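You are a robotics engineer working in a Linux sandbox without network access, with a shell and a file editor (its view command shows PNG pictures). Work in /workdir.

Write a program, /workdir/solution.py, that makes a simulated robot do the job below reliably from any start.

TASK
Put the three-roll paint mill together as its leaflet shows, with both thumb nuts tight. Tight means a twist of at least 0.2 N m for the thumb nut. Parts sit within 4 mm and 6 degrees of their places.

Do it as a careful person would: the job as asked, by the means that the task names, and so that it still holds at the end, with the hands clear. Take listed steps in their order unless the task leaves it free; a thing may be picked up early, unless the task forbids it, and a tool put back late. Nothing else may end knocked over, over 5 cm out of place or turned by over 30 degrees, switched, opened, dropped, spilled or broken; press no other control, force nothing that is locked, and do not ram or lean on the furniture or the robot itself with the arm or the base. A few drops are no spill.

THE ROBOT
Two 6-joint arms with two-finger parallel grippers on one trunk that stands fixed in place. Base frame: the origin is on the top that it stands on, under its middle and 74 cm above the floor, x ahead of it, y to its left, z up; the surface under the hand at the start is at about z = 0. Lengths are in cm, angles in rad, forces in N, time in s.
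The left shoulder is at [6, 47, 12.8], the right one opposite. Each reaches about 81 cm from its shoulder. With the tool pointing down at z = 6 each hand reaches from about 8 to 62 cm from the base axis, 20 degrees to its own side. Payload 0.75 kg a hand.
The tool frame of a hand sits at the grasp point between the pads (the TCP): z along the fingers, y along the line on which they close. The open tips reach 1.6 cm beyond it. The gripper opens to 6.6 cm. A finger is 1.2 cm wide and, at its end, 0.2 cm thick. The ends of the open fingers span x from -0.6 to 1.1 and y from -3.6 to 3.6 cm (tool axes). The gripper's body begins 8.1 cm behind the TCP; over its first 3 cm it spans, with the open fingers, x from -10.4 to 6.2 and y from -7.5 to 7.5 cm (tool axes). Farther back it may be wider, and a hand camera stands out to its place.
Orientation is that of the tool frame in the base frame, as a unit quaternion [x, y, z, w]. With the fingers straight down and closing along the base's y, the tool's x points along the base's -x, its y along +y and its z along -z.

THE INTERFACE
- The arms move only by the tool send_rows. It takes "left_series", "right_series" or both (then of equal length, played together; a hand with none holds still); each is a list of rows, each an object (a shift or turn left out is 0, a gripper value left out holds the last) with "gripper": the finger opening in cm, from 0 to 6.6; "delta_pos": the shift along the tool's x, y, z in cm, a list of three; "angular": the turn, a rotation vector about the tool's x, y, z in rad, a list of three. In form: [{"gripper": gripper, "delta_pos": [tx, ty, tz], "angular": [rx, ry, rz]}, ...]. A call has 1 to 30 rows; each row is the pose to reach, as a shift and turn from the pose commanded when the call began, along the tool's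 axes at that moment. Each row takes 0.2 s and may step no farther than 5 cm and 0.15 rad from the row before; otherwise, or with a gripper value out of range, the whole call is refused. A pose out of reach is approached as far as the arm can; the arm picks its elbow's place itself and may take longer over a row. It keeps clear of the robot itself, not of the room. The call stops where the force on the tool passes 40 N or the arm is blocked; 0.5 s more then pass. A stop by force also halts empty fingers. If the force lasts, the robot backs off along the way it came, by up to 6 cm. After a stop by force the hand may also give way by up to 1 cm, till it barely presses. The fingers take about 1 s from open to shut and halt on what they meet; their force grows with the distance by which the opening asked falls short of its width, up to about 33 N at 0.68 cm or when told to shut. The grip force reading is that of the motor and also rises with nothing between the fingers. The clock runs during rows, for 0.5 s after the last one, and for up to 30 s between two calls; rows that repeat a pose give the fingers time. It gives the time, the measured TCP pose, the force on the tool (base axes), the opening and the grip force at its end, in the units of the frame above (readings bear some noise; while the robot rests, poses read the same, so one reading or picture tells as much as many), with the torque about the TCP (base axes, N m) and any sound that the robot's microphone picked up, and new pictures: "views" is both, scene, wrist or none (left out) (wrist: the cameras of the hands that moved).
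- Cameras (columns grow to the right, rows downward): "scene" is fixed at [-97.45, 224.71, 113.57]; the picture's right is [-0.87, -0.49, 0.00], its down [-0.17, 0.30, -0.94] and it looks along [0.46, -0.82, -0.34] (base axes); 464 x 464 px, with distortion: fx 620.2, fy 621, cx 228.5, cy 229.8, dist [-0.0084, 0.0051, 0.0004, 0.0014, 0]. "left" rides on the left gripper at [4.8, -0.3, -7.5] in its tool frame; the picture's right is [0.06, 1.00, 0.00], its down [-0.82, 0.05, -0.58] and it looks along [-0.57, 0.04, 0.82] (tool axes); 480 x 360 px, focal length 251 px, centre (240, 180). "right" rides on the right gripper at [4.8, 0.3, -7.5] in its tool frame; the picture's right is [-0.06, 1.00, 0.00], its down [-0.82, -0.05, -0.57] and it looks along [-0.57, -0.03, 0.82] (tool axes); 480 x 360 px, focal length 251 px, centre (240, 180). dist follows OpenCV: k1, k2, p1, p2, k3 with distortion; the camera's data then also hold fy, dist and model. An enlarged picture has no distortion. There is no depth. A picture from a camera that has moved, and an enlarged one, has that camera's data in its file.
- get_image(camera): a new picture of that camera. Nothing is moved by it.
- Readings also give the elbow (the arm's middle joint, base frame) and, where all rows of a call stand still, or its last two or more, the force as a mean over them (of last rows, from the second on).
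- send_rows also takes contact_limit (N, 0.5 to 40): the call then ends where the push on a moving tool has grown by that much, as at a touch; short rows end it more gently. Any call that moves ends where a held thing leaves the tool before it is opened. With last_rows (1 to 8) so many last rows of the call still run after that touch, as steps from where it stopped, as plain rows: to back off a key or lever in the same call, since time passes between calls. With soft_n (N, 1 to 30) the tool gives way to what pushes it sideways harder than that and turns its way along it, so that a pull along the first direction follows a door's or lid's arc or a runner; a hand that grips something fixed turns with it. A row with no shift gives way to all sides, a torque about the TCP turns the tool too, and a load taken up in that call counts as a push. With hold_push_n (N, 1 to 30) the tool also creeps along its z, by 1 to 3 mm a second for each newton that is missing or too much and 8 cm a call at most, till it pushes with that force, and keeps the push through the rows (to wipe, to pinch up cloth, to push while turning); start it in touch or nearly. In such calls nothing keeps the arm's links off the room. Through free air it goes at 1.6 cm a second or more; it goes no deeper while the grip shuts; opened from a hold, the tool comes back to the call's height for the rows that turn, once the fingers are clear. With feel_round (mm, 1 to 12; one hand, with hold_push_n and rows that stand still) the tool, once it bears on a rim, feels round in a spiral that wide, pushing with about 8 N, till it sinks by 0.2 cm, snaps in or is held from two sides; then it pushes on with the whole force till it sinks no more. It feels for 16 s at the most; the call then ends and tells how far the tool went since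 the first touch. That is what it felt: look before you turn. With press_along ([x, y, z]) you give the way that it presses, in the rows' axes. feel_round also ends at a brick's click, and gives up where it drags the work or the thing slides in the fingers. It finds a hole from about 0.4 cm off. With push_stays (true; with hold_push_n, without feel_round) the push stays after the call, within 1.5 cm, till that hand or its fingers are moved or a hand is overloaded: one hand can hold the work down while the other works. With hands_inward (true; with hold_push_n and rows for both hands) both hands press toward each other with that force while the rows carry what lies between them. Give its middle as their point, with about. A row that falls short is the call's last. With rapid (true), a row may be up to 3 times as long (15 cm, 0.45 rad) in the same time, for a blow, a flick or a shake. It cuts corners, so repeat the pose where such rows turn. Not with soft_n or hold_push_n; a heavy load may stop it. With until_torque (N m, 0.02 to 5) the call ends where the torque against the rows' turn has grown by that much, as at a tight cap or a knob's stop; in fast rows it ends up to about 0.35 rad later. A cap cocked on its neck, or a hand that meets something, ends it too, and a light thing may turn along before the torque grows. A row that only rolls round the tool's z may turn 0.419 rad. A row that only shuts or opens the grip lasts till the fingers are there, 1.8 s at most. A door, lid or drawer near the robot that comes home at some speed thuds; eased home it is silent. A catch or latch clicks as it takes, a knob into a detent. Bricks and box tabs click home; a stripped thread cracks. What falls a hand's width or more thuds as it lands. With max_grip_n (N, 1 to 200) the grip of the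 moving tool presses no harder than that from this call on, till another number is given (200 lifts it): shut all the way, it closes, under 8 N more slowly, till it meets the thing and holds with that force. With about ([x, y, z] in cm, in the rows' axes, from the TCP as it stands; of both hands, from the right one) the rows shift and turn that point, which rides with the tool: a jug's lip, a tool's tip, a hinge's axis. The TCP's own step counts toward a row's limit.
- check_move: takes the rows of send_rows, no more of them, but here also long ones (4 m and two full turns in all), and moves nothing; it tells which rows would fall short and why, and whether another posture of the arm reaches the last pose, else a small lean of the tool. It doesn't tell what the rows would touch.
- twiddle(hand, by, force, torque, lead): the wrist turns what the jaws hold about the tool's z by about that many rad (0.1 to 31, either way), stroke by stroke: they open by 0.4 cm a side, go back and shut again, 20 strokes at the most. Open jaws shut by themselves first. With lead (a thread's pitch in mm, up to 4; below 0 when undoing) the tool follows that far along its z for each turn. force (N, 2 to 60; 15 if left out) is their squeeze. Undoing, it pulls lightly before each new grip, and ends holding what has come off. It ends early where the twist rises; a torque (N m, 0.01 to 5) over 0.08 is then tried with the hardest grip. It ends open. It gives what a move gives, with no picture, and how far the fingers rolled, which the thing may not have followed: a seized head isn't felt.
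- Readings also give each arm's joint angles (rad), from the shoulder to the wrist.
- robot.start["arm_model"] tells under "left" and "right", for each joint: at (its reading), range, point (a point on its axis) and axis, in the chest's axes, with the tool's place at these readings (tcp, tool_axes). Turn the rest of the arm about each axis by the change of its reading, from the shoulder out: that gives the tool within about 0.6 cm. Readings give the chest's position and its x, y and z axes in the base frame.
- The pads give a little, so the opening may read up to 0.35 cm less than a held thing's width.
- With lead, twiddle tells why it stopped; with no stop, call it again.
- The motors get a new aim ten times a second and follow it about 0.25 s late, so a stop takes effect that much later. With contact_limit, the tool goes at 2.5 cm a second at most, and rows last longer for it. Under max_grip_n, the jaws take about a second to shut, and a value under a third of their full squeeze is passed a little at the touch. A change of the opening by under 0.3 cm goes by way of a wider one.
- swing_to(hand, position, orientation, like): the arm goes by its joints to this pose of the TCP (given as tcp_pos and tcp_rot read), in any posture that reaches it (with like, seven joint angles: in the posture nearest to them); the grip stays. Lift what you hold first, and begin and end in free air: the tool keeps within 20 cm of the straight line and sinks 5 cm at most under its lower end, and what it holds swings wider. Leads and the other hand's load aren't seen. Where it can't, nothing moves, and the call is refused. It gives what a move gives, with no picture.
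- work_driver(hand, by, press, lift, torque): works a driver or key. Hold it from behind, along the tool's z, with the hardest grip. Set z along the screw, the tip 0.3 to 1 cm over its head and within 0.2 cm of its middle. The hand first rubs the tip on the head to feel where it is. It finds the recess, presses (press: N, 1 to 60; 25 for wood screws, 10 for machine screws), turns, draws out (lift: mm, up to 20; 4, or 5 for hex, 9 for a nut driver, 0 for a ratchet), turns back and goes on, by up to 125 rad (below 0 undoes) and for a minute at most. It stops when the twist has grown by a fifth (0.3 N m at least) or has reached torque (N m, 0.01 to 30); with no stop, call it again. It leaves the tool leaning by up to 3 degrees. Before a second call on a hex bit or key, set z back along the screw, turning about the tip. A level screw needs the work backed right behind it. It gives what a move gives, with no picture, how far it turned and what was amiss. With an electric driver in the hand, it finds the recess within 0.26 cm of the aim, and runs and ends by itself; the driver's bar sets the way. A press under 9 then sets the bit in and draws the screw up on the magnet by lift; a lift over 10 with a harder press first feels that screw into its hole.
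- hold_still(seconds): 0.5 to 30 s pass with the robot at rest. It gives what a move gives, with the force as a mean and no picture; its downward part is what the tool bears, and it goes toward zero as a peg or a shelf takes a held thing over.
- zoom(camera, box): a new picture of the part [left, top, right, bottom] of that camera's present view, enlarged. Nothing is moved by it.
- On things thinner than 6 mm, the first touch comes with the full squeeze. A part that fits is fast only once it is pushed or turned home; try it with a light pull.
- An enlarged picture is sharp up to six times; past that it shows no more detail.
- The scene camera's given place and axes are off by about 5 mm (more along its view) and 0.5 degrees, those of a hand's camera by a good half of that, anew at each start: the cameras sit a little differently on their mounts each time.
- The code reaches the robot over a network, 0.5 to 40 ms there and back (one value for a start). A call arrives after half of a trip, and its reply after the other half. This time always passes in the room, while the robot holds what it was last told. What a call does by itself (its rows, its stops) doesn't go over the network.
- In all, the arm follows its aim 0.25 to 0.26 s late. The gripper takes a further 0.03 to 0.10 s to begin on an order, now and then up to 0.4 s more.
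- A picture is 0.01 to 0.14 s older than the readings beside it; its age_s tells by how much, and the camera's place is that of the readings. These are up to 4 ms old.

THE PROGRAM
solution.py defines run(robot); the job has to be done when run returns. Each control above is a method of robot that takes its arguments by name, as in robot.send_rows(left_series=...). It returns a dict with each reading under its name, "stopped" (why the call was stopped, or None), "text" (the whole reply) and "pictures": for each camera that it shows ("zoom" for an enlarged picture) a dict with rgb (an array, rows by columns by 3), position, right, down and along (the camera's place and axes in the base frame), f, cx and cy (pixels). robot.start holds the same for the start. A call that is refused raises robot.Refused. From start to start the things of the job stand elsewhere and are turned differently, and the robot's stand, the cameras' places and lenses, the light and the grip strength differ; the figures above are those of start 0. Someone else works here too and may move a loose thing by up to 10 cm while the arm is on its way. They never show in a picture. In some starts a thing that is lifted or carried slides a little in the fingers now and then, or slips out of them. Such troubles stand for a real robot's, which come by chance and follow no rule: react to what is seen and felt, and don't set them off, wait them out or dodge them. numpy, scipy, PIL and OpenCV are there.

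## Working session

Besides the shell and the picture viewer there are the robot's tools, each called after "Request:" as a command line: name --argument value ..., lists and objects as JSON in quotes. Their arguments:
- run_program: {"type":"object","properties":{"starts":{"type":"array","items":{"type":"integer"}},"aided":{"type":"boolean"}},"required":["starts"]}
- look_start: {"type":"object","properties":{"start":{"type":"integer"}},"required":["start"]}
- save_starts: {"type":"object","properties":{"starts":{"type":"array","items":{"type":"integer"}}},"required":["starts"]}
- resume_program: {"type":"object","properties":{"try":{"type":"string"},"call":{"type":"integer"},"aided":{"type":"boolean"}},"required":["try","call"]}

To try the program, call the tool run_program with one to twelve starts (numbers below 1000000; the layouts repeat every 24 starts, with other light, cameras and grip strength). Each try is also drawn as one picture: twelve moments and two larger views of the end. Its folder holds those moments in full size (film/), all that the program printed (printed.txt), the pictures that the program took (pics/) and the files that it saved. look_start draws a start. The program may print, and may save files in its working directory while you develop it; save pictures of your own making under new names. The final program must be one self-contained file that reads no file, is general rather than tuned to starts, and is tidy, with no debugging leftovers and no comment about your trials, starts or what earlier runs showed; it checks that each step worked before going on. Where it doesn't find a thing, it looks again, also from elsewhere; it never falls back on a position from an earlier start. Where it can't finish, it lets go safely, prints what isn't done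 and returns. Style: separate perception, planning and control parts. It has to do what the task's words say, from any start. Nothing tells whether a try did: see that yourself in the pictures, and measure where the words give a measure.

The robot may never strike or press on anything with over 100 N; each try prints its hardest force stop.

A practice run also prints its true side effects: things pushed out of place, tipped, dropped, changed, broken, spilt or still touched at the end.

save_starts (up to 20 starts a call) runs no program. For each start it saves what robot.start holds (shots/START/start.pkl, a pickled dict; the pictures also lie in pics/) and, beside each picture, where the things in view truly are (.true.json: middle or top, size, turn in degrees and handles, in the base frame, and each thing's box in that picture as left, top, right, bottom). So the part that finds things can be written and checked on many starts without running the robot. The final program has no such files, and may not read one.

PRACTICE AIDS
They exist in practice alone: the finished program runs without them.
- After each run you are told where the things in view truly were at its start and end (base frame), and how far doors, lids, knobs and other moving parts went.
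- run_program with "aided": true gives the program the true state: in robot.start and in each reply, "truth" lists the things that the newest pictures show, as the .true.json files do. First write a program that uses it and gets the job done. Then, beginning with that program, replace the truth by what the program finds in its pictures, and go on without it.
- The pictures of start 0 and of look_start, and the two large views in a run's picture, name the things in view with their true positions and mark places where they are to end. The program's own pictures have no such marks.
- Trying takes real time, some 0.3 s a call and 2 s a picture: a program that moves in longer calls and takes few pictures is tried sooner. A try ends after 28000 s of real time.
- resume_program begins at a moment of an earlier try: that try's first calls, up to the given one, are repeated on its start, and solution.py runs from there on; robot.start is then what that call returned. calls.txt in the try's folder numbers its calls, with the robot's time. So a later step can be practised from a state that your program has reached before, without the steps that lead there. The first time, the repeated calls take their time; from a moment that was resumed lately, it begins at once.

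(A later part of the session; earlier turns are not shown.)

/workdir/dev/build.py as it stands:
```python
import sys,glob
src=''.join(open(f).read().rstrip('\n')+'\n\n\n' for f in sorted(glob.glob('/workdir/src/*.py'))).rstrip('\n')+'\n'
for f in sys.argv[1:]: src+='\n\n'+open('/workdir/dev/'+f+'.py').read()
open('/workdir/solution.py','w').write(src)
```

```bash
cd /workdir; cp -r src /tmp/src_067; python3 dev/build.py; cp solution.py /tmp/final_v4.py; cp solution.py final_v4.bak; rm final_v2.bak; diff /tmp/final_v3.py solution.py; awk 'length>120' solution.py | wc -l; grep -nE "truth|pickle|open\(|SKEW" solution.py
```

```text
294c294
< NUT_WIDTH = 2.56
---
> COMB_WIDTH, NUT_WIDTH = 1.6, 2.56
511c511
<             yield pinch((x, 0, 2.25), Y * side, -Z, 0.38, 1.6, lean, 0.5 * (side * x < 0) + 0.6 * (x > 0))
---
>             yield pinch((x, 0, 2.25), Y * side, -Z, 0.38, COMB_WIDTH, lean, 0.5 * (side * x < 0) + 0.6 * (x > 0))
513c513
<             yield pinch((x, 0, 2.25), Y * side, -Z, 0.8, 1.6, lean, 0.2 * abs(x), use=LIFTS)
---
>             yield pinch((x, 0, 2.25), Y * side, -Z, 0.8, COMB_WIDTH, lean, 0.2 * abs(x), use=LIFTS)
516c516
<         yield pinch((0, 0, 0.6), Y * side, Z, 0.4, 1.6, lean, use=LIFTS)
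---
>         yield pinch((0, 0, 0.6), Y * side, Z, 0.4, COMB_WIDTH, lean, use=LIFTS)
1789a1790,1793
>     def check_width(self, width, name):
>         if not self.holds(width):
>             raise Trouble("the fingers read %.1f cm, which is not the %s" % (self.opening, name))
> 
1868a1873,1882
>     @contextlib.contextmanager
>     def squeezing(self, width, name, opening):
>         """Shut the fingers on something that stays where it is, and open them again whatever comes."""
>         try:
>             self.grip(0)
>             self.check_width(width, name)
>             yield
>         finally:
>             self.grip(opening)
> 
2117,2118c2131
<         if not arm.holds(arm.width):
<             raise Trouble("the fingers read %.1f cm, which is not the %s" % (arm.opening, arm.held.kind.name))
---
>         arm.check_width(arm.width, arm.held.kind.name)
2145a2159,2167
>     def reach_in(self, arm, tool, kind, short=0.45):
>         """Bring the open fingers round a part, along their axis, and at most so far short of the tool's pose."""
>         for aim in (tool @ pose(-1.8 * Z), tool):
>             arm.line(aim, stride=0.6, pressing=True)
>             if gap(arm.tool, aim)[0] < 0.9 and arm.force < arm.HELD_BACK:
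>                 arm.settle(aim, 0.15, 4)
>             if (np.abs((inv(aim) @ arm.tool)[:3, 3]) > (0.6, 0.6, short)).any():
>                 raise Trouble("the fingers met something on their way to the %s" % kind.name)
> 
2162,2167c2184
<         for back in (1.8, 0):
<             arm.line(tool(back), stride=0.6, pressing=True)
<             if gap(arm.tool, tool(back))[0] < 0.9 and arm.force < arm.HELD_BACK:
<                 arm.settle(tool(back), 0.15, 4)
<             if (np.abs((inv(tool(back)) @ arm.tool)[:3, 3]) > (0.6, 0.6, 0.45)).any():
<                 raise Trouble("the fingers met something on their way to the %s" % thing.kind.name)
---
>         self.reach_in(arm, tool(), thing.kind)
2335c2352
<     """Also starts the nuts on their studs and tightens them."""
---
>     """Also starts the nuts on their studs, and clamps the combs with them."""
2368a2386,2403
>     def square_comb(self, seat):
>         """Pinch the comb under a nut together with its cheek, which is as wide, so that the two are flush.
>         The hopper's holes only fit the pins of combs that are clamped like that."""
>         side, frame = np.sign(seat[1, 3]), self.calibration.frame()
>         spot = (PITCH / 2 + 0.65 * side, COMB_Y * side, CHEEK_TOP)  # between two rolls, and off the large gear
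>         arm, opening = nearest(self.arms, apply(frame, spot)), COMB_WIDTH + 1.2
>         self.park(arm.other)
>         joints = self.joints_at(arm, *(frame @ pinch(spot, Y * way, -Z, 0.45 - HOVER, 0).tool for way in (1, -1)))
>         tool = inv(frame) @ arm.linkage.tool(joints) @ pose(HOVER * Z)
>         self.go(arm, joints)
>         self.fit_frame(arm, arm.look(), 0.3)
>         arm.settle(self.calibration.frame() @ tool @ pose(-RETREAT * Z), 0.2, opening=opening)
>         self.fit_frame(arm, arm.look(), 0.3)
>         self.reach_in(arm, self.calibration.frame() @ tool, COMB, 0.3)
>         with arm.squeezing(COMB_WIDTH, COMB.name, opening):
>             arm.grip(0)  # time for the arm to give way sideways
>         self.withdraw(arm)
> 
2380,2383c2415
<             arm.grip(0)
<             try:
<                 if not arm.holds(NUT_WIDTH):
<                     raise Trouble("the fingers read %.1f cm, which is not the thumb nut" % arm.opening)
---
>             with arm.squeezing(NUT_WIDTH, NUT.name, 5.0):
2385,2386d2416
<             finally:
<                 arm.grip(5.0)
2506a2537
>             self.square_comb(seat)
0
```

Request:
run_program --starts '[5000,5001,5002,5003]'

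```text
start 5000: the program ran to its end; ended at 1330 s after 806 calls; force stops 0; side effects: none; picture: runs/068_start5000/film.png
truly, at the start (base frame, cm): two-gear roll middle [34.9, 17.5, 3.4], turned -90.0 degrees; brass-gear roll middle [23.4, 11.1, 2.3], turned 122.0 degrees; black-gear roll middle [46.2, 23.1, 2.0], turned -4.0 degrees; bearing comb middle [29.1, -24.7, 1.9], turned -166.0 degrees; bearing comb middle [19.1, -26.7, 1.9], turned 144.0 degrees; steel hopper middle [47.3, -13.4, 2.0], turned 89.0 degrees; steel apron chute middle [42.6, -32.6, 0.9], turned -69.0 degrees; roll mill crank middle [33.4, -34.0, 5.1], turned 90.0 degrees; thumb nut middle [43.6, -46.7, 0.8], turned 133.0 degrees; thumb nut middle [35.7, -17.0, 0.8], turned -3.0 degrees; steel barrel middle [33.4, 40.5, 3.1], turned -90.0 degrees; brass screw cap middle [24.4, 41.0, 0.8], turned 90.0 degrees; piston middle [32.4, 32.5, 4.1], turned -90.0 degrees; palm knob middle [23.9, 34.0, 1.2], turned 90.0 degrees; brass nozzle middle [23.9, 69.2, 2.9], turned -90.0 degrees; leaflet middle [59.8, 53.0, 13.3], turned -90.0 degrees
truly, at the end (base frame, cm): two-gear roll middle [33.4, -4.1, 7.3], turned -90.0 degrees; brass-gear roll middle [37.5, -4.4, 7.3], turned -90.0 degrees; black-gear roll middle [29.3, -3.6, 7.3], turned -90.0 degrees; bearing comb middle [33.5, 1.6, 9.8], turned -90.0 degrees; bearing comb middle [33.5, -9.6, 9.8], turned -90.0 degrees; steel hopper middle [35.7, -4.0, 11.5], turned -90.0 degrees; steel apron chute middle [23.4, -3.9, 4.9], turned -90.0 degrees; roll mill crank middle [41.4, -15.2, 5.1], turned 94.0 degrees; thumb nut middle [31.3, -9.6, 11.3], turned 26.0 degrees; thumb nut middle [31.3, 1.6, 11.3], turned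 79.0 degrees; steel barrel middle [33.4, 40.5, 3.1], turned -90.0 degrees; brass screw cap middle [24.4, 41.0, 0.8], turned 90.0 degrees; piston middle [32.4, 32.5, 4.1], turned -90.0 degrees; palm knob middle [23.9, 34.0, 1.2], turned 90.0 degrees; leaflet middle [59.8, 53.0, 13.3], turned -90.0 degrees; brass nozzle middle [23.9, 69.2, 2.9], turned -90.0 degrees
In place: two-gear roll
In place: brass-gear roll
In place: black-gear roll
In place: bearing comb
In place: bearing comb
In place: thumb nut
In place: thumb nut
In place: hopper
In place: apron chute
In place: crank
The mill is put together and both nuts are tight.

start 5001: the program ran to its end; ended at 1366 s after 831 calls; force stops 0; side effects: none; picture: runs/068_start5001/film.png
truly, at the start (base frame, cm): two-gear roll middle [34.9, 17.5, 3.4], turned -90.0 degrees; brass-gear roll middle [23.1, 7.6, 2.3], turned 17.0 degrees; black-gear roll middle [42.1, 17.8, 3.4], turned -90.0 degrees; bearing comb middle [31.4, -24.5, 1.9], turned 21.0 degrees; bearing comb middle [5.9, -15.6, 1.9], turned 174.0 degrees; steel hopper middle [44.7, -30.4, 2.0], turned -67.0 degrees; steel apron chute middle [21.6, -42.5, 0.9], turned 156.0 degrees; roll mill crank middle [33.4, -34.0, 5.1], turned 90.0 degrees; thumb nut middle [24.4, -32.9, 0.8], turned 122.0 degrees; thumb nut middle [17.7, -0.9, 0.8], turned 166.0 degrees; leaflet middle [60.2, 3.1, 13.3], turned -95.0 degrees; piston middle [32.4, 32.5, 4.1], turned -90.0 degrees; palm knob middle [23.9, 34.0, 1.2], turned 90.0 degrees; steel barrel middle [33.4, 40.5, 3.1], turned -90.0 degrees
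truly, at the end (base frame, cm): two-gear roll middle [33.4, -4.1, 7.3], turned -90.0 degrees; brass-gear roll middle [37.5, -4.4, 7.3], turned -90.0 degrees; black-gear roll middle [29.3, -3.6, 7.3], turned -90.0 degrees; bearing comb middle [33.3, 1.6, 9.8], turned -90.0 degrees; bearing comb middle [33.4, -9.6, 9.8], turned -90.0 degrees; steel hopper middle [35.6, -3.9, 11.5], turned 90.0 degrees; steel apron chute middle [23.4, -4.3, 4.9], turned -90.0 degrees; roll mill crank middle [41.4, -15.2, 5.1], turned 93.0 degrees; thumb nut middle [31.4, -9.6, 11.3], turned -18.0 degrees; thumb nut middle [31.3, 1.6, 11.3], turned -68.0 degrees; steel barrel middle [33.4, 40.5, 3.1], turned -90.0 degrees; brass screw cap middle [24.4, 41.0, 0.8], turned 90.0 degrees; piston middle [32.4, 32.5, 4.1], turned -90.0 degrees; palm knob middle [23.9, 34.0, 1.2], turned 90.0 degrees; leaflet middle [59.7, 53.0, 13.3], turned -90.0 degrees
In place: two-gear roll
In place: brass-gear roll
In place: black-gear roll
In place: bearing comb
In place: bearing comb
In place: thumb nut
In place: thumb nut
In place: hopper
In place: apron chute
In place: crank
The mill is put together and both nuts are tight.

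start 5002: the program ran to its end; ended at 1666 s after 987 calls; force stops 0; side effects: none; picture: runs/068_start5002/film.png
truly, at the start (base frame, cm): two-gear roll middle [43.0, 26.2, 2.3], turned 167.0 degrees; brass-gear roll middle [20.4, 13.5, 2.3], turned 79.0 degrees; black-gear roll middle [34.8, -2.4, 3.2], turned 12.0 degrees; bearing comb middle [40.3, -36.7, 1.9], turned -14.0 degrees; bearing comb middle [33.3, -48.4, 1.9], turned -104.0 degrees; steel hopper middle [42.2, -21.4, 2.0], turned 19.0 degrees; steel apron chute middle [63.1, -39.4, 0.9], turned 138.0 degrees; roll mill crank middle [33.4, -34.0, 5.1], turned 90.0 degrees; thumb nut middle [49.6, -30.2, 0.8], turned -77.0 degrees; thumb nut middle [25.2, -38.3, 0.8], turned 168.0 degrees; piston middle [32.4, 32.5, 4.1], turned -90.0 degrees; leaflet middle [64.5, -2.1, 13.3], turned -87.0 degrees; steel barrel middle [33.4, 40.5, 3.1], turned -90.0 degrees
truly, at the end (base frame, cm): two-gear roll middle [33.4, -3.9, 7.3], turned -90.0 degrees; brass-gear roll middle [37.6, -4.5, 7.3], turned -90.0 degrees; black-gear roll middle [29.3, -3.4, 7.3], turned -90.0 degrees; bearing comb middle [33.4, 1.6, 9.8], turned -90.0 degrees; bearing comb middle [33.4, -9.6, 9.8], turned -90.0 degrees; steel hopper middle [35.6, -3.9, 11.5], turned 90.0 degrees; steel apron chute middle [23.4, -4.0, 4.9], turned -90.0 degrees; roll mill crank middle [41.4, -15.3, 5.1], turned 96.0 degrees; thumb nut middle [31.3, 1.6, 11.3], turned -128.0 degrees; thumb nut middle [31.4, -9.6, 11.3], turned 81.0 degrees; steel barrel middle [33.4, 40.5, 3.1], turned -90.0 degrees; brass screw cap middle [24.4, 41.0, 0.8], turned 90.0 degrees; piston middle [32.4, 32.5, 4.1], turned -90.0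 degrees; palm knob middle [23.9, 34.0, 1.2], turned 90.0 degrees; leaflet middle [59.7, 53.0, 13.3], turned -90.0 degrees
Trouble: the fingers met something on their way to the black-gear roll
Trouble: the fingers met something on their way to the black-gear roll
Trouble: the black-gear roll does not show where it was
In place: two-gear roll
In place: brass-gear roll
In place: black-gear roll
In place: bearing comb
In place: bearing comb
In place: thumb nut
In place: thumb nut
In place: hopper
In place: apron chute
In place: crank
The mill is put together and both nuts are tight.

start 5003: the program ran to its end; ended at 1324 s after 828 calls; force stops 0; side effects: none; picture: runs/068_start5003/film.png
truly, at the start (base frame, cm): two-gear roll middle [11.2, -11.3, 2.3], turned -99.0 degrees; brass-gear roll middle [14.5, 10.3, 2.3], turned 92.0 degrees; black-gear roll middle [42.9, 4.4, 2.0], turned -174.0 degrees; bearing comb middle [52.8, -38.2, 1.9], turned 3.0 degrees; bearing comb middle [45.9, -51.2, 1.9], turned -150.0 degrees; steel hopper middle [38.3, -22.4, 2.0], turned 4.0 degrees; steel apron chute middle [30.5, -44.5, 0.9], turned 68.0 degrees; roll mill crank middle [33.4, -39.0, 5.1], turned 90.0 degrees; thumb nut middle [30.2, -31.2, 0.8], turned -100.0 degrees; thumb nut middle [28.6, -25.0, 0.8], turned -103.0 degrees; leaflet middle [59.8, 48.0, 13.3], turned -90.0 degrees; steel barrel middle [33.4, 35.5, 3.1], turned -90.0 degrees; tube socket middle [40.9, 67.0, 2.1], turned -90.0 degrees; brass screw cap middle [24.4, 36.0, 0.8], turned 90.0 degrees; piston middle [32.4, 27.5, 4.1], turned -90.0 degrees; yoke middle [33.4, 67.8, 1.6], turned -90.0 degrees
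truly, at the end (base frame, cm): two-gear roll middle [33.4, -9.1, 7.3], turned -90.0 degrees; brass-gear roll middle [37.5, -9.4, 7.3], turned -90.0 degrees; black-gear roll middle [29.3, -8.6, 7.3], turned -90.0 degrees; bearing comb middle [33.4, -3.4, 9.8], turned -90.0 degrees; bearing comb middle [33.4, -14.6, 9.8], turned -90.0 degrees; steel hopper middle [35.7, -9.1, 11.5], turned 90.0 degrees; steel apron chute middle [23.4, -9.1, 4.9], turned -90.0 degrees; roll mill crank middle [41.4, -20.3, 5.1], turned 81.0 degrees; thumb nut middle [31.4, -14.6, 11.3], turned 138.0 degrees; thumb nut middle [31.4, -3.4, 11.3], turned 175.0 degrees; steel barrel middle [33.4, 35.5, 3.1], turned -90.0 degrees; brass screw cap middle [24.4, 36.0, 0.8], turned 90.0 degrees; leaflet middle [59.8, 48.0, 13.3], turned -90.0 degrees; piston middle [32.4, 27.5, 4.1], turned -90.0 degrees; palm knob middle [23.9, 29.0, 1.2], turned 90.0 degrees
In place: two-gear roll
In place: brass-gear roll
In place: black-gear roll
In place: bearing comb
In place: bearing comb
In place: thumb nut
In place: thumb nut
In place: hopper
In place: apron chute
In place: crank
The mill is put together and both nuts are tight.
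```

Request:
run_program --starts '[5004,5005,5006,5007]'

```text
start 5004: the program ran to its end; ended at 1530 s after 899 calls; force stops 0; side effects: none; picture: runs/069_start5004/film.png
truly, at the start (base frame, cm): two-gear roll middle [12.9, 19.0, 2.3], turned -30.0 degrees; brass-gear roll middle [22.5, 7.1, 2.3], turned -171.0 degrees; black-gear roll middle [41.9, 9.0, 2.0], turned 18.0 degrees; bearing comb middle [38.4, -43.8, 1.9], turned 3.0 degrees; bearing comb middle [15.3, -18.2, 1.9], turned -38.0 degrees; steel hopper middle [44.7, -19.3, 2.0], turned 13.0 degrees; steel apron chute middle [55.1, -33.5, 0.9], turned 15.0 degrees; roll mill crank middle [33.4, -34.0, 5.1], turned 90.0 degrees; thumb nut middle [29.7, -22.7, 0.8], turned 107.0 degrees; thumb nut middle [43.5, -31.5, 0.8], turned -157.0 degrees; leaflet middle [63.1, -2.0, 13.3], turned -91.0 degrees; piston middle [32.4, 32.5, 4.1], turned -90.0 degrees; palm knob middle [23.9, 34.0, 1.2], turned 90.0 degrees; steel barrel middle [33.4, 40.5, 3.1], turned -90.0 degrees; brass screw cap middle [24.4, 41.0, 0.8], turned 90.0 degrees
truly, at the end (base frame, cm): two-gear roll middle [33.4, -4.2, 7.3], turned -90.0 degrees; brass-gear roll middle [37.5, -4.6, 7.3], turned -90.0 degrees; black-gear roll middle [29.3, -3.6, 7.3], turned -90.0 degrees; bearing comb middle [33.4, -9.6, 9.8], turned -90.0 degrees; bearing comb middle [33.4, 1.6, 9.8], turned -90.0 degrees; steel hopper middle [35.7, -3.9, 11.5], turned -90.0 degrees; steel apron chute middle [23.4, -3.8, 4.9], turned -90.0 degrees; roll mill crank middle [41.4, -15.2, 5.1], turned 100.0 degrees; thumb nut middle [31.3, 1.6, 11.3], turned 50.0 degrees; thumb nut middle [31.4, -9.6, 11.3], turned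 55.0 degrees; steel barrel middle [33.4, 40.5, 3.1], turned -90.0 degrees; brass screw cap middle [24.4, 41.0, 0.8], turned 90.0 degrees; piston middle [32.4, 32.5, 4.1], turned -90.0 degrees; palm knob middle [23.9, 34.0, 1.2], turned 90.0 degrees; leaflet middle [59.7, 53.0, 13.3], turned -90.0 degrees
In place: two-gear roll
In place: brass-gear roll
In place: black-gear roll
In place: bearing comb
In place: bearing comb
Trouble: the thumb nut does not show where it was
In place: thumb nut
In place: thumb nut
In place: hopper
In place: apron chute
In place: crank
The mill is put together and both nuts are tight.

start 5005: the program ran to its end; ended at 1454 s after 886 calls; force stops 0; side effects: none; picture: runs/069_start5005/film.png
truly, at the start (base frame, cm): two-gear roll middle [34.9, 17.5, 3.4], turned -90.0 degrees; brass-gear roll middle [21.5, 8.2, 2.3], turned -3.0 degrees; black-gear roll middle [47.1, 3.5, 2.0], turned 78.0 degrees; bearing comb middle [41.3, -24.9, 1.9], turned -22.0 degrees; bearing comb middle [25.3, -28.1, 1.9], turned 115.0 degrees; steel hopper middle [14.5, -14.8, 2.0], turned -34.0 degrees; steel apron chute middle [42.2, -41.8, 0.9], turned 23.0 degrees; roll mill crank middle [33.4, -34.0, 5.1], turned 90.0 degrees; thumb nut middle [49.4, -29.7, 0.8], turned -93.0 degrees; thumb nut middle [25.0, -40.6, 0.8], turned 67.0 degrees; steel barrel middle [33.4, 40.5, 3.1], turned -90.0 degrees; brass screw cap middle [24.4, 41.0, 0.8], turned 90.0 degrees; piston middle [32.4, 32.5, 4.1], turned -90.0 degrees; palm knob middle [23.9, 34.0, 1.2], turned 90.0 degrees; brass nozzle middle [23.9, 69.2, 2.9], turned -90.0 degrees; leaflet middle [59.8, 53.0, 13.3], turned -90.0 degrees
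truly, at the end (base frame, cm): two-gear roll middle [33.4, -4.2, 7.3], turned -90.0 degrees; brass-gear roll middle [37.5, -4.6, 7.3], turned -90.0 degrees; black-gear roll middle [29.3, -3.5, 7.3], turned -90.0 degrees; bearing comb middle [33.4, 1.6, 9.8], turned -90.0 degrees; bearing comb middle [33.3, -9.6, 9.8], turned -90.0 degrees; steel hopper middle [35.6, -4.0, 11.5], turned 90.0 degrees; steel apron chute middle [23.4, -3.8, 4.9], turned -90.0 degrees; roll mill crank middle [41.4, -15.3, 5.1], turned 78.0 degrees; thumb nut middle [31.3, 1.6, 11.3], turned -146.0 degrees; thumb nut middle [31.3, -9.6, 11.3], turned 24.0 degrees; steel barrel middle [33.4, 40.5, 3.1], turned -90.0 degrees; brass screw cap middle [24.4, 41.0, 0.8], turned 90.0 degrees; piston middle [32.4, 32.5, 4.1], turned -90.0 degrees; palm knob middle [23.9, 34.0, 1.2], turned 90.0 degrees; leaflet middle [59.8, 53.0, 13.3], turned -90.0 degrees
In place: two-gear roll
In place: brass-gear roll
In place: black-gear roll
In place: bearing comb
In place: bearing comb
In place: thumb nut
In place: thumb nut
In place: hopper
In place: apron chute
In place: crank
The mill is put together and both nuts are tight.

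start 5006: the program ran to its end; ended at 1580 s after 981 calls; force stops 0; side effects: none; picture: runs/069_start5006/film.png
truly, at the start (base frame, cm): two-gear roll middle [48.7, 13.1, 2.3], turned 86.0 degrees; brass-gear roll middle [18.2, 10.7, 2.3], turned -67.0 degrees; black-gear roll middle [33.4, 28.5, 2.0], turned -1.0 degrees; bearing comb middle [28.8, -26.3, 1.9], turned 59.0 degrees; bearing comb middle [42.6, -22.7, 1.9], turned -178.0 degrees; steel hopper middle [6.9, -24.9, 2.0], turned 117.0 degrees; steel apron chute middle [42.0, -39.5, 0.9], turned 150.0 degrees; roll mill crank middle [33.4, -34.0, 5.1], turned 90.0 degrees; thumb nut middle [48.3, -24.9, 0.8], turned 60.0 degrees; thumb nut middle [18.3, -15.1, 0.8], turned -158.0 degrees; piston middle [32.4, 32.5, 4.1], turned -90.0 degrees; leaflet middle [63.8, 0.8, 13.3], turned -92.0 degrees; steel barrel middle [33.4, 40.5, 3.1], turned -90.0 degrees; brass screw cap middle [24.4, 41.0, 0.8], turned 90.0 degrees
truly, at the end (base frame, cm): two-gear roll middle [33.4, -4.0, 7.3], turned -90.0 degrees; brass-gear roll middle [37.5, -4.6, 7.3], turned -90.0 degrees; black-gear roll middle [29.3, -3.6, 7.3], turned -90.0 degrees; bearing comb middle [33.3, -9.6, 9.8], turned -90.0 degrees; bearing comb middle [33.4, 1.6, 9.8], turned -89.0 degrees; steel hopper middle [35.6, -3.9, 11.5], turned 90.0 degrees; steel apron chute middle [23.4, -4.1, 4.9], turned -90.0 degrees; roll mill crank middle [41.4, -15.3, 5.1], turned 77.0 degrees; thumb nut middle [31.3, -9.6, 11.3], turned 26.0 degrees; thumb nut middle [31.3, 1.6, 11.3], turned -124.0 degrees; steel barrel middle [33.4, 40.5, 3.1], turned -90.0 degrees; brass screw cap middle [24.4, 41.0, 0.8], turned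 90.0 degrees; piston middle [32.4, 32.9, 4.1], turned -90.0 degrees; leaflet middle [59.8, 53.0, 13.3], turned -90.0 degrees; brass nozzle middle [23.9, 69.2, 2.9], turned -90.0 degrees; tube socket middle [40.9, 72.0, 2.1], turned -90.0 degrees
In place: two-gear roll
In place: brass-gear roll
In place: black-gear roll
Trouble: the fingers read 0.0 cm, which is not the bearing comb
In place: bearing comb
In place: bearing comb
In place: thumb nut
In place: thumb nut
Trouble: the fingers read 0.0 cm, which is not the hopper
In place: hopper
In place: apron chute
In place: crank
The mill is put together and both nuts are tight.

start 5007: the program ran to its end; ended at 1402 s after 854 calls; force stops 0; side effects: none; picture: runs/069_start5007/film.png
truly, at the start (base frame, cm): two-gear roll middle [34.9, 17.5, 3.4], turned -90.0 degrees; brass-gear roll middle [23.1, 12.0, 2.3], turned 123.0 degrees; black-gear roll middle [32.7, -4.2, 3.2], turned -29.0 degrees; bearing comb middle [48.5, -2.4, 1.9], turned 18.0 degrees; bearing comb middle [15.1, -11.8, 1.9], turned -38.0 degrees; steel hopper middle [44.1, -23.5, 2.0], turned -70.0 degrees; steel apron chute middle [43.4, -42.6, 0.9], turned 114.0 degrees; roll mill crank middle [33.4, -34.0, 5.1], turned 90.0 degrees; thumb nut middle [17.8, -34.9, 0.8], turned -3.0 degrees; thumb nut middle [34.9, -17.4, 0.8], turned 93.0 degrees; steel barrel middle [33.4, 40.5, 3.1], turned -90.0 degrees; brass screw cap middle [24.4, 41.0, 0.8], turned 90.0 degrees; piston middle [32.4, 32.5, 4.1], turned -90.0 degrees; palm knob middle [23.9, 34.0, 1.2], turned 90.0 degrees; brass nozzle middle [23.9, 69.2, 2.9], turned -90.0 degrees; leaflet middle [59.8, 53.0, 13.3], turned -90.0 degrees
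truly, at the end (base frame, cm): two-gear roll middle [33.4, -4.2, 7.3], turned -90.0 degrees; brass-gear roll middle [37.5, -4.7, 7.3], turned -90.0 degrees; black-gear roll middle [29.3, -3.6, 7.3], turned -90.0 degrees; bearing comb middle [33.3, 1.6, 9.8], turned -90.0 degrees; bearing comb middle [33.4, -9.6, 9.8], turned -90.0 degrees; steel hopper middle [35.6, -4.0, 11.5], turned 90.0 degrees; steel apron chute middle [23.4, -4.0, 4.9], turned -90.0 degrees; roll mill crank middle [41.4, -15.3, 5.1], turned 79.0 degrees; thumb nut middle [31.3, -9.6, 11.3], turned 164.0 degrees; thumb nut middle [31.3, 1.6, 11.3], turned -13.0 degrees; steel barrel middle [33.4, 40.5, 3.1], turned -90.0 degrees; brass screw cap middle [24.4, 41.0, 0.8], turned 90.0 degrees; piston middle [32.4, 32.5, 4.1], turned -90.0 degrees; leaflet middle [59.8, 53.0, 13.3], turned -90.0 degrees; palm knob middle [23.9, 34.0, 1.2], turned 90.0 degrees
In place: two-gear roll
In place: brass-gear roll
In place: black-gear roll
In place: bearing comb
In place: bearing comb
In place: thumb nut
In place: thumb nut
In place: hopper
In place: apron chute
In place: crank
The mill is put together and both nuts are tight.
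```

```bash
cd /workdir; cmp solution.py /tmp/final_v4.py && echo same; wc -l solution.py; ls
```

```text
same
2617 solution.py
dev
final_v4.bak
pics
runs
shots
solution.py
src
start0
trace.txt
```

Request:
run_program --starts '[5008,5009,5010,5011]'

```text
start 5008: the program ran to its end; ended at 1420 s after 886 calls; force stops 0; side effects: none; picture: runs/070_start5008/film.png
truly, at the start (base frame, cm): two-gear roll middle [34.9, 17.5, 3.4], turned -90.0 degrees; brass-gear roll middle [17.8, 15.3, 2.3], turned -166.0 degrees; black-gear roll middle [42.1, 17.8, 3.4], turned -90.0 degrees; bearing comb middle [52.0, 3.0, 1.9], turned 11.0 degrees; bearing comb middle [17.9, -14.1, 1.9], turned -81.0 degrees; steel hopper middle [39.0, -22.1, 2.0], turned -116.0 degrees; steel apron chute middle [60.8, -40.2, 0.9], turned -163.0 degrees; roll mill crank middle [33.4, -34.0, 5.1], turned 90.0 degrees; thumb nut middle [52.4, -14.8, 0.8], turned 98.0 degrees; thumb nut middle [34.1, -37.8, 0.8], turned -48.0 degrees; piston middle [32.4, 32.5, 4.1], turned -90.0 degrees; leaflet middle [65.4, -1.5, 13.3], turned -90.0 degrees; palm knob middle [23.9, 34.0, 1.2], turned 90.0 degrees; steel barrel middle [33.4, 40.5, 3.1], turned -90.0 degrees; brass screw cap middle [24.4, 41.0, 0.8], turned 90.0 degrees
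truly, at the end (base frame, cm): two-gear roll middle [33.4, -4.1, 7.3], turned -90.0 degrees; brass-gear roll middle [37.5, -4.4, 7.3], turned -90.0 degrees; black-gear roll middle [29.3, -3.5, 7.3], turned -90.0 degrees; bearing comb middle [33.5, 1.6, 9.8], turned -90.0 degrees; bearing comb middle [33.4, -9.6, 9.8], turned -90.0 degrees; steel hopper middle [35.6, -3.9, 11.5], turned -90.0 degrees; steel apron chute middle [23.4, -4.0, 4.9], turned -90.0 degrees; roll mill crank middle [41.4, -15.3, 5.1], turned 91.0 degrees; thumb nut middle [31.3, 1.6, 11.3], turned 110.0 degrees; steel barrel middle [33.4, 40.5, 3.1], turned -90.0 degrees; brass screw cap middle [24.4, 41.0, 0.8], turned 90.0 degrees; piston middle [32.4, 32.5, 4.1], turned -90.0 degrees; palm knob middle [23.9, 34.0, 1.2], turned 90.0 degrees; leaflet middle [59.8, 53.0, 13.3], turned -90.0 degrees; brass nozzle middle [23.9, 69.2, 2.9], turned -90.0 degrees; yoke middle [33.4, 72.8, 1.6], turned -90.0 degrees
In place: two-gear roll
In place: brass-gear roll
In place: black-gear roll
In place: bearing comb
In place: bearing comb
In place: thumb nut
In place: thumb nut
In place: hopper
In place: apron chute
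In place: crank
The mill is put together and both nuts are tight.

start 5009: the program ran to its end; ended at 1448 s after 886 calls; force stops 0; side effects: none; picture: runs/070_start5009/film.png
truly, at the start (base frame, cm): two-gear roll middle [42.3, 9.6, 2.3], turned 168.0 degrees; brass-gear roll middle [20.6, 14.8, 2.3], turned -103.0 degrees; black-gear roll middle [51.1, 21.8, 2.0], turned -148.0 degrees; bearing comb middle [15.1, -15.0, 1.9], turned -147.0 degrees; bearing comb middle [54.2, -34.6, 1.9], turned 27.0 degrees; steel hopper middle [42.2, -25.4, 2.0], turned 119.0 degrees; steel apron chute middle [49.7, -48.2, 0.9], turned -18.0 degrees; roll mill crank middle [33.4, -34.0, 5.1], turned 90.0 degrees; thumb nut middle [32.6, -45.7, 0.8], turned -82.0 degrees; thumb nut middle [19.9, -30.2, 0.8], turned 19.0 degrees; steel barrel middle [33.4, 40.5, 3.1], turned -90.0 degrees; leaflet middle [59.8, 53.0, 13.3], turned -90.0 degrees; piston middle [32.4, 32.5, 4.1], turned -90.0 degrees; palm knob middle [23.9, 34.0, 1.2], turned 90.0 degrees; tube socket middle [40.9, 72.0, 2.1], turned -90.0 degrees; yoke middle [33.4, 72.8, 1.6], turned -90.0 degrees
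truly, at the end (base frame, cm): two-gear roll middle [33.4, -4.1, 7.3], turned -90.0 degrees; brass-gear roll middle [37.5, -4.4, 7.3], turned -90.0 degrees; black-gear roll middle [29.3, -3.6, 7.3], turned -90.0 degrees; bearing comb middle [33.4, 1.6, 9.8], turned -90.0 degrees; bearing comb middle [33.4, -9.6, 9.8], turned -90.0 degrees; steel hopper middle [35.6, -4.0, 11.5], turned 90.0 degrees; steel apron chute middle [23.4, -3.9, 4.9], turned -90.0 degrees; roll mill crank middle [41.4, -15.2, 5.1], turned 94.0 degrees; thumb nut middle [31.3, -9.6, 11.3], turned 14.0 degrees; thumb nut middle [31.3, 1.6, 11.3], turned -147.0 degrees; steel barrel middle [33.4, 40.5, 3.1], turned -90.0 degrees; piston middle [32.4, 32.5, 4.1], turned -90.0 degrees; palm knob middle [23.9, 34.0, 1.2], turned 90.0 degrees; leaflet middle [59.8, 53.0, 13.3], turned -90.0 degrees
In place: two-gear roll
In place: brass-gear roll
In place: black-gear roll
In place: bearing comb
In place: bearing comb
In place: thumb nut
In place: thumb nut
In place: hopper
Trouble: the fingers read 0.0 cm, which is not the apron chute
Trouble: stopped in row 8 (right hand): the held thing left the tool
In place: apron chute
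In place: crank
The mill is put together and both nuts are tight.

start 5010: the program ran to its end; ended at 1519 s after 935 calls; force stops 0; side effects: none; picture: runs/070_start5010/film.png
truly, at the start (base frame, cm): two-gear roll middle [48.4, -6.0, 2.3], turned -78.0 degrees; brass-gear roll middle [19.2, -6.1, 2.3], turned 93.0 degrees; black-gear roll middle [44.3, 6.4, 2.0], turned 174.0 degrees; bearing comb middle [28.5, -24.0, 1.9], turned 137.0 degrees; bearing comb middle [32.7, -44.4, 1.9], turned -76.0 degrees; steel hopper middle [42.2, -22.5, 2.0], turned -155.0 degrees; steel apron chute middle [55.0, -44.5, 0.9], turned 77.0 degrees; roll mill crank middle [33.4, -34.0, 5.1], turned 90.0 degrees; thumb nut middle [45.9, -40.5, 0.8], turned -16.0 degrees; thumb nut middle [19.5, -39.6, 0.8], turned -92.0 degrees; steel barrel middle [33.4, 40.5, 3.1], turned -90.0 degrees; leaflet middle [59.7, 53.0, 13.3], turned -90.0 degrees; piston middle [32.4, 32.5, 4.1], turned -90.0 degrees; brass screw cap middle [24.4, 41.0, 0.8], turned 90.0 degrees; palm knob middle [23.9, 34.0, 1.2], turned 90.0 degrees; tube socket middle [40.9, 72.0, 2.1], turned -90.0 degrees
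truly, at the end (base frame, cm): two-gear roll middle [33.4, -4.0, 7.3], turned -90.0 degrees; brass-gear roll middle [37.5, -4.6, 7.3], turned -90.0 degrees; black-gear roll middle [29.3, -3.4, 7.3], turned -90.0 degrees; bearing comb middle [33.4, 1.6, 9.8], turned -90.0 degrees; bearing comb middle [33.4, -9.6, 9.8], turned -90.0 degrees; steel hopper middle [35.6, -4.0, 11.5], turned -90.0 degrees; steel apron chute middle [23.4, -3.9, 4.9], turned -90.0 degrees; roll mill crank middle [41.4, -15.2, 5.1], turned 103.0 degrees; thumb nut middle [31.4, -9.6, 11.3], turned -64.0 degrees; thumb nut middle [31.3, 1.6, 11.3], turned -90.0 degrees; steel barrel middle [33.4, 40.5, 3.1], turned -90.0 degrees; brass screw cap middle [24.4, 41.0, 0.8], turned 90.0 degrees; piston middle [32.4, 32.5, 4.1], turned -90.0 degrees; palm knob middle [23.9, 34.0, 1.2], turned 90.0 degrees; leaflet middle [59.7, 53.0, 13.3], turned -90.0 degrees; brass nozzle middle [23.9, 69.2, 2.9], turned -90.0 degrees
In place: two-gear roll
In place: brass-gear roll
In place: black-gear roll
In place: bearing comb
In place: bearing comb
In place: thumb nut
In place: thumb nut
Trouble: stopped in row 8 (right hand): the held thing left the tool
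Trouble: stopped in row 9 (right hand): the held thing left the tool
In place: hopper
In place: apron chute
In place: crank
The mill is put together and both nuts are tight.

start 5011: the program ran to its end; ended at 1469 s after 871 calls; force stops 0; side effects: none; picture: runs/070_start5011/film.png
truly, at the start (base frame, cm): two-gear roll middle [12.6, 15.6, 2.3], turned -136.0 degrees; brass-gear roll middle [27.7, 17.0, 3.4], turned -90.0 degrees; black-gear roll middle [42.2, 26.9, 2.0], turned -129.0 degrees; bearing comb middle [48.1, 6.4, 1.9], turned -7.0 degrees; bearing comb middle [21.5, -16.4, 1.9], turned -149.0 degrees; steel hopper middle [42.9, -24.8, 2.0], turned -77.0 degrees; steel apron chute middle [38.7, -49.1, 0.9], turned -8.0 degrees; roll mill crank middle [33.4, -34.0, 5.1], turned 90.0 degrees; thumb nut middle [36.2, -38.2, 0.8], turned 10.0 degrees; thumb nut middle [49.8, -25.1, 0.8], turned -99.0 degrees; steel barrel middle [33.4, 40.5, 3.1], turned -90.0 degrees; brass screw cap middle [24.4, 41.0, 0.8], turned 90.0 degrees; piston middle [32.4, 32.5, 4.1], turned -90.0 degrees; palm knob middle [23.9, 34.0, 1.2], turned 90.0 degrees; brass nozzle middle [23.9, 69.2, 2.9], turned -90.0 degrees; leaflet middle [59.8, 53.0, 13.3], turned -90.0 degrees
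truly, at the end (base frame, cm): two-gear roll middle [33.4, -3.9, 7.3], turned -90.0 degrees; brass-gear roll middle [37.5, -4.5, 7.3], turned -90.0 degrees; black-gear roll middle [29.3, -3.4, 7.3], turned -90.0 degrees; bearing comb middle [33.4, 1.6, 9.8], turned -90.0 degrees; bearing comb middle [33.4, -9.6, 9.8], turned -90.0 degrees; steel hopper middle [35.7, -4.0, 11.5], turned -90.0 degrees; steel apron chute middle [23.4, -4.0, 4.9], turned -90.0 degrees; roll mill crank middle [43.7, -18.0, 1.0], turned 172.0 degrees; thumb nut middle [31.3, -9.6, 11.3], turned 71.0 degrees; thumb nut middle [31.3, 1.6, 11.3], turned 32.0 degrees; steel barrel middle [33.4, 40.5, 3.1], turned -90.0 degrees; brass screw cap middle [24.4, 41.0, 0.8], turned 90.0 degrees; piston middle [32.4, 32.5, 4.1], turned -90.0 degrees; palm knob middle [23.9, 34.0, 1.2], turned 90.0 degrees; leaflet middle [59.8, 53.0, 13.3], turned -90.0 degrees
In place: two-gear roll
In place: brass-gear roll
In place: black-gear roll
In place: bearing comb
In place: bearing comb
In place: thumb nut
In place: thumb nut
In place: hopper
In place: apron chute
Trouble: the crank does not go into its place
Trouble: there is no place to put the crank down
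Trouble: there is no place to put the crank down
Trouble: there is no place to put the crank down
Trouble: there is no place to put the crank down
Trouble: there is no place to put the crank down
Trouble: there is no place to put the crank down
Trouble: there is no place to put the crank down
Trouble: there is no place to put the crank down
Trouble: there is no place to put the crank down
Trouble: there is no place to put the crank down
Trouble: there is no place to put the crank down
Giving up: a step has failed 12 times
Not done: crank
```

View /workdir/runs/070_start5011/film.png

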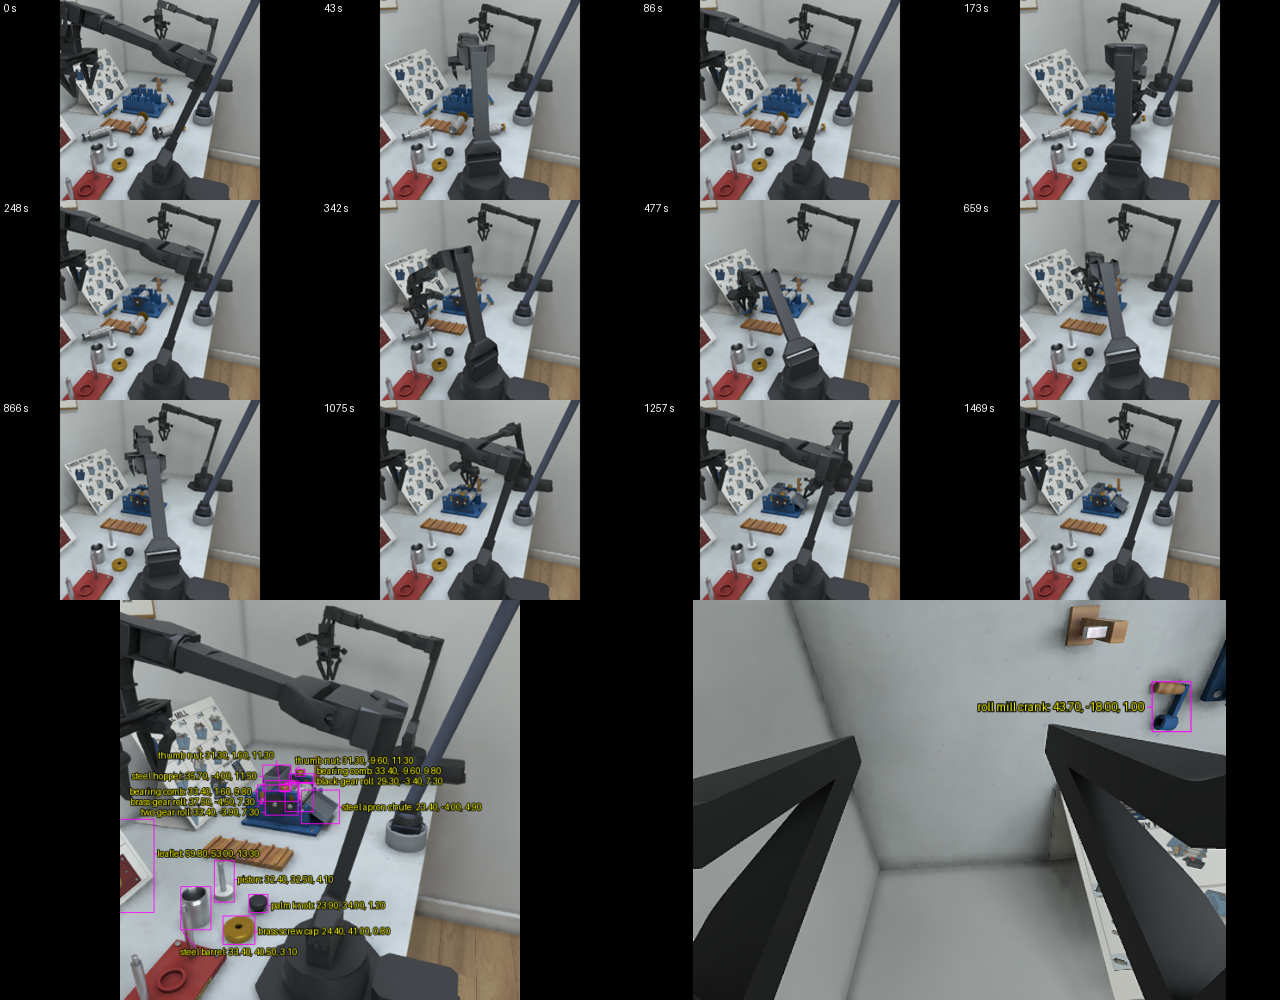

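```bash
cd /workdir; ls runs/070_start5011; ls runs/070_start5011/pics | tail -40; tail -150 runs/070_start5011/calls.txt | cut -c1-220; ls src; wc -l src/*
```

```text
calls.txt
film
film.png
pics
printed.txt
solution.py
810_right.json
810_right.png
811_right.json
811_right.png
812_zoom.json
812_zoom.png
814_right.json
814_right.png
815_zoom.json
815_zoom.png
817_right.json
817_right.png
818_zoom.json
818_zoom.png
822_right.json
822_right.png
823_zoom.json
823_zoom.png
825_right.json
825_right.png
826_zoom.json
826_zoom.png
835_right.json
835_right.png
838_right.json
838_right.png
842_right.json
842_right.png
854_right.json
854_right.png
857_right.json
857_right.png
868_right.json
868_right.png
872_right.json
872_right.png
884_right.json
884_right.png
887_right.json
887_right.png
722 1224.1 s zoom
723 1225.6 s send_rows
724 1226.9 s send_rows
725 1227.8 s send_rows
726 1229.4 s send_rows
727 1230.3 s send_rows
728 1231.2 s send_rows
729 1232.7 s send_rows
730 1234.8 s send_rows
731 1234.9 s get_image
732 1239.8 s send_rows
733 1244.4 s send_rows
734 1248.9 s send_rows
735 1250.4 s send_rows
736 1250.4 s get_image
737 1252.3 s send_rows
738 1252.3 s get_image
739 1253.4 s send_rows
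740 1254.5 s send_rows
741 1255.6 s send_rows
742 1256.7 s send_rows
743 1257.9 s send_rows
744 1259.0 s send_rows
745 1260.1 s send_rows
746 1261.2 s send_rows
747 1262.3 s send_rows
748 1262.3 s get_image
749 1263.7 s send_rows
750 1264.8 s send_rows
751 1266.8 s send_rows
752 1271.4 s send_rows
753 1272.2 s send_rows
754 1272.2 s get_image
755 1272.4 s get_image
756 1272.4 s zoom
757 1276.5 s send_rows
758 1276.5 s get_image
759 1276.6 s zoom
760 1279.8 s send_rows
761 1279.8 s get_image
762 1279.8 s zoom
763 1281.8 s send_rows
764 1286.3 s send_rows
765 1289.0 s send_rows
766 1289.0 s get_image
767 1289.1 s zoom
768 1290.3 s send_rows
769 1290.3 s get_image
770 1290.3 s zoom
771 1291.3 s send_rows
772 1292.6 s send_rows
773 1293.5 s send_rows
774 1294.8 s send_rows
775 1295.8 s send_rows
776 1297.3 s send_rows
777 1298.8 s send_rows
778 1300.9 s send_rows
779 1300.9 s get_image
780 1305.9 s send_rows
781 1308.4 s send_rows
782 1308.4 s get_image
783 1310.7 s send_rows
784 1312.8 s send_rows
785 1313.8 s send_rows
786 1313.8 s get_image
787 1315.0 s send_rows
788 1316.1 s send_rows
789 1317.2 s send_rows
790 1318.3 s send_rows
791 1322.8 s send_rows
792 1327.2 s send_rows
793 1331.7 s send_rows
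794 1336.0 s send_rows
795 1340.5 s send_rows
796 1344.9 s send_rows
797 1344.9 s get_image
798 1346.0 s send_rows
799 1347.0 s send_rows
800 1347.0 s get_image
801 1348.0 s send_rows
802 1349.1 s send_rows
803 1350.2 s send_rows
804 1351.3 s send_rows
805 1355.9 s send_rows
806 1360.2 s send_rows
807 1364.7 s send_rows
808 1369.0 s send_rows
809 1373.6 s send_rows
810 1377.9 s send_rows
811 1377.9 s get_image
812 1378.9 s send_rows
813 1379.8 s send_rows
814 1380.7 s send_rows
815 1380.7 s get_image
816 1382.1 s send_rows
817 1383.2 s send_rows
818 1384.3 s send_rows
819 1385.4 s send_rows
820 1390.0 s send_rows
821 1394.3 s send_rows
822 1398.8 s send_rows
823 1403.1 s send_rows
824 1407.6 s send_rows
825 1412.0 s send_rows
826 1412.0 s get_image
827 1412.9 s send_rows
828 1413.8 s send_rows
829 1413.8 s get_image
830 1415.4 s send_rows
831 1418.4 s send_rows
832 1419.7 s send_rows
833 1421.0 s send_rows
834 1422.2 s send_rows
835 1423.5 s send_rows
836 1424.8 s send_rows
837 1426.0 s send_rows
838 1427.3 s send_rows
839 1428.6 s send_rows
840 1429.8 s send_rows
841 1431.1 s send_rows
842 1432.4 s send_rows
843 1433.6 s send_rows
844 1434.8 s send_rows
845 1435.9 s send_rows
846 1437.0 s send_rows
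847 1438.1 s send_rows
848 1439.2 s send_rows
849 1440.3 s send_rows
850 1441.5 s send_rows
851 1442.6 s send_rows
852 1443.7 s send_rows
853 1444.8 s send_rows
854 1445.9 s send_rows
855 1447.0 s send_rows
856 1448.2 s send_rows
857 1449.3 s send_rows
858 1450.4 s send_rows
859 1451.5 s send_rows
860 1452.6 s send_rows
861 1453.7 s send_rows
862 1454.8 s send_rows
863 1456.0 s send_rows
864 1457.1 s send_rows
865 1458.2 s send_rows
866 1459.3 s send_rows
867 1460.4 s send_rows
868 1461.3 s send_rows
869 1462.7 s send_rows
870 1464.4 s send_rows
871 1468.7 s send_rows
a_head.py
b_solids.py
c_models.py
c_parts.py
d_vision.py
da_search.py
e_kinematics.py
f_planning.py
fa_grasps.py
g_arm.py
h_eyes.py
i_hands.py
ia_nuts.py
j_job.py
   128 src/a_head.py
   160 src/b_solids.py
   124 src/c_models.py
   192 src/c_parts.py
   241 src/d_vision.py
   338 src/da_search.py
   106 src/e_kinematics.py
   182 src/f_planning.py
   265 src/fa_grasps.py
   156 src/g_arm.py
   171 src/h_eyes.py
   257 src/i_hands.py
    95 src/ia_nuts.py
   180 src/j_job.py
  2595 total
```

```bash
cd /workdir; grep -n "crank\|Crank\|CRANK" solution.py
```

```text
290:# (chute) to the rear (drive shaft), y to the side away from the crank, z up.
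362:def crank_shape():
370:    """The wooden post on which the crank waits, in the crank's axes."""
556:def crank_grips():
588:CRANK = Kind("crank", crank_shape(), [pose(DRIVE)], [pose()], crank_grips(), (0, -2.9, 0),
591:LEAFLET_ORDER = [*ROLLS, COMB, NUT, HOPPER, CHUTE, CRANK]
606:CRANK_ON_POST = Shape(CRANK.shape.solids + POST.solids)
1178:PATTERNS = {CRANK: Pattern(CRANK_ON_POST, 0.25, ON_BENCH),
1184:                   for kind in (COMB, NUT, HOPPER, CRANK)}
1519:    pegs = [world.fixtures.get(POST), world.calibration.frame() @ CRANK.seats[0]]
1520:    if thing.kind is CRANK and any(peg is not None and gap(thing.place, peg)[0] < 2.5 for peg in pegs):
1521:        off = thing.place[:3, :3] @ CRANK.way_in
1605:    reserved = [(kind.shape, shifted(frame @ kind.seats[0], -2 * Z)) for kind in (CHUTE, CRANK)]
2025:        findings = [PATTERNS[kind].search(sights, area, world.scene([thing] + [POST] * (kind is CRANK)), hints, count)]
2032:            if finding.pattern.shape is CRANK_ON_POST:
```

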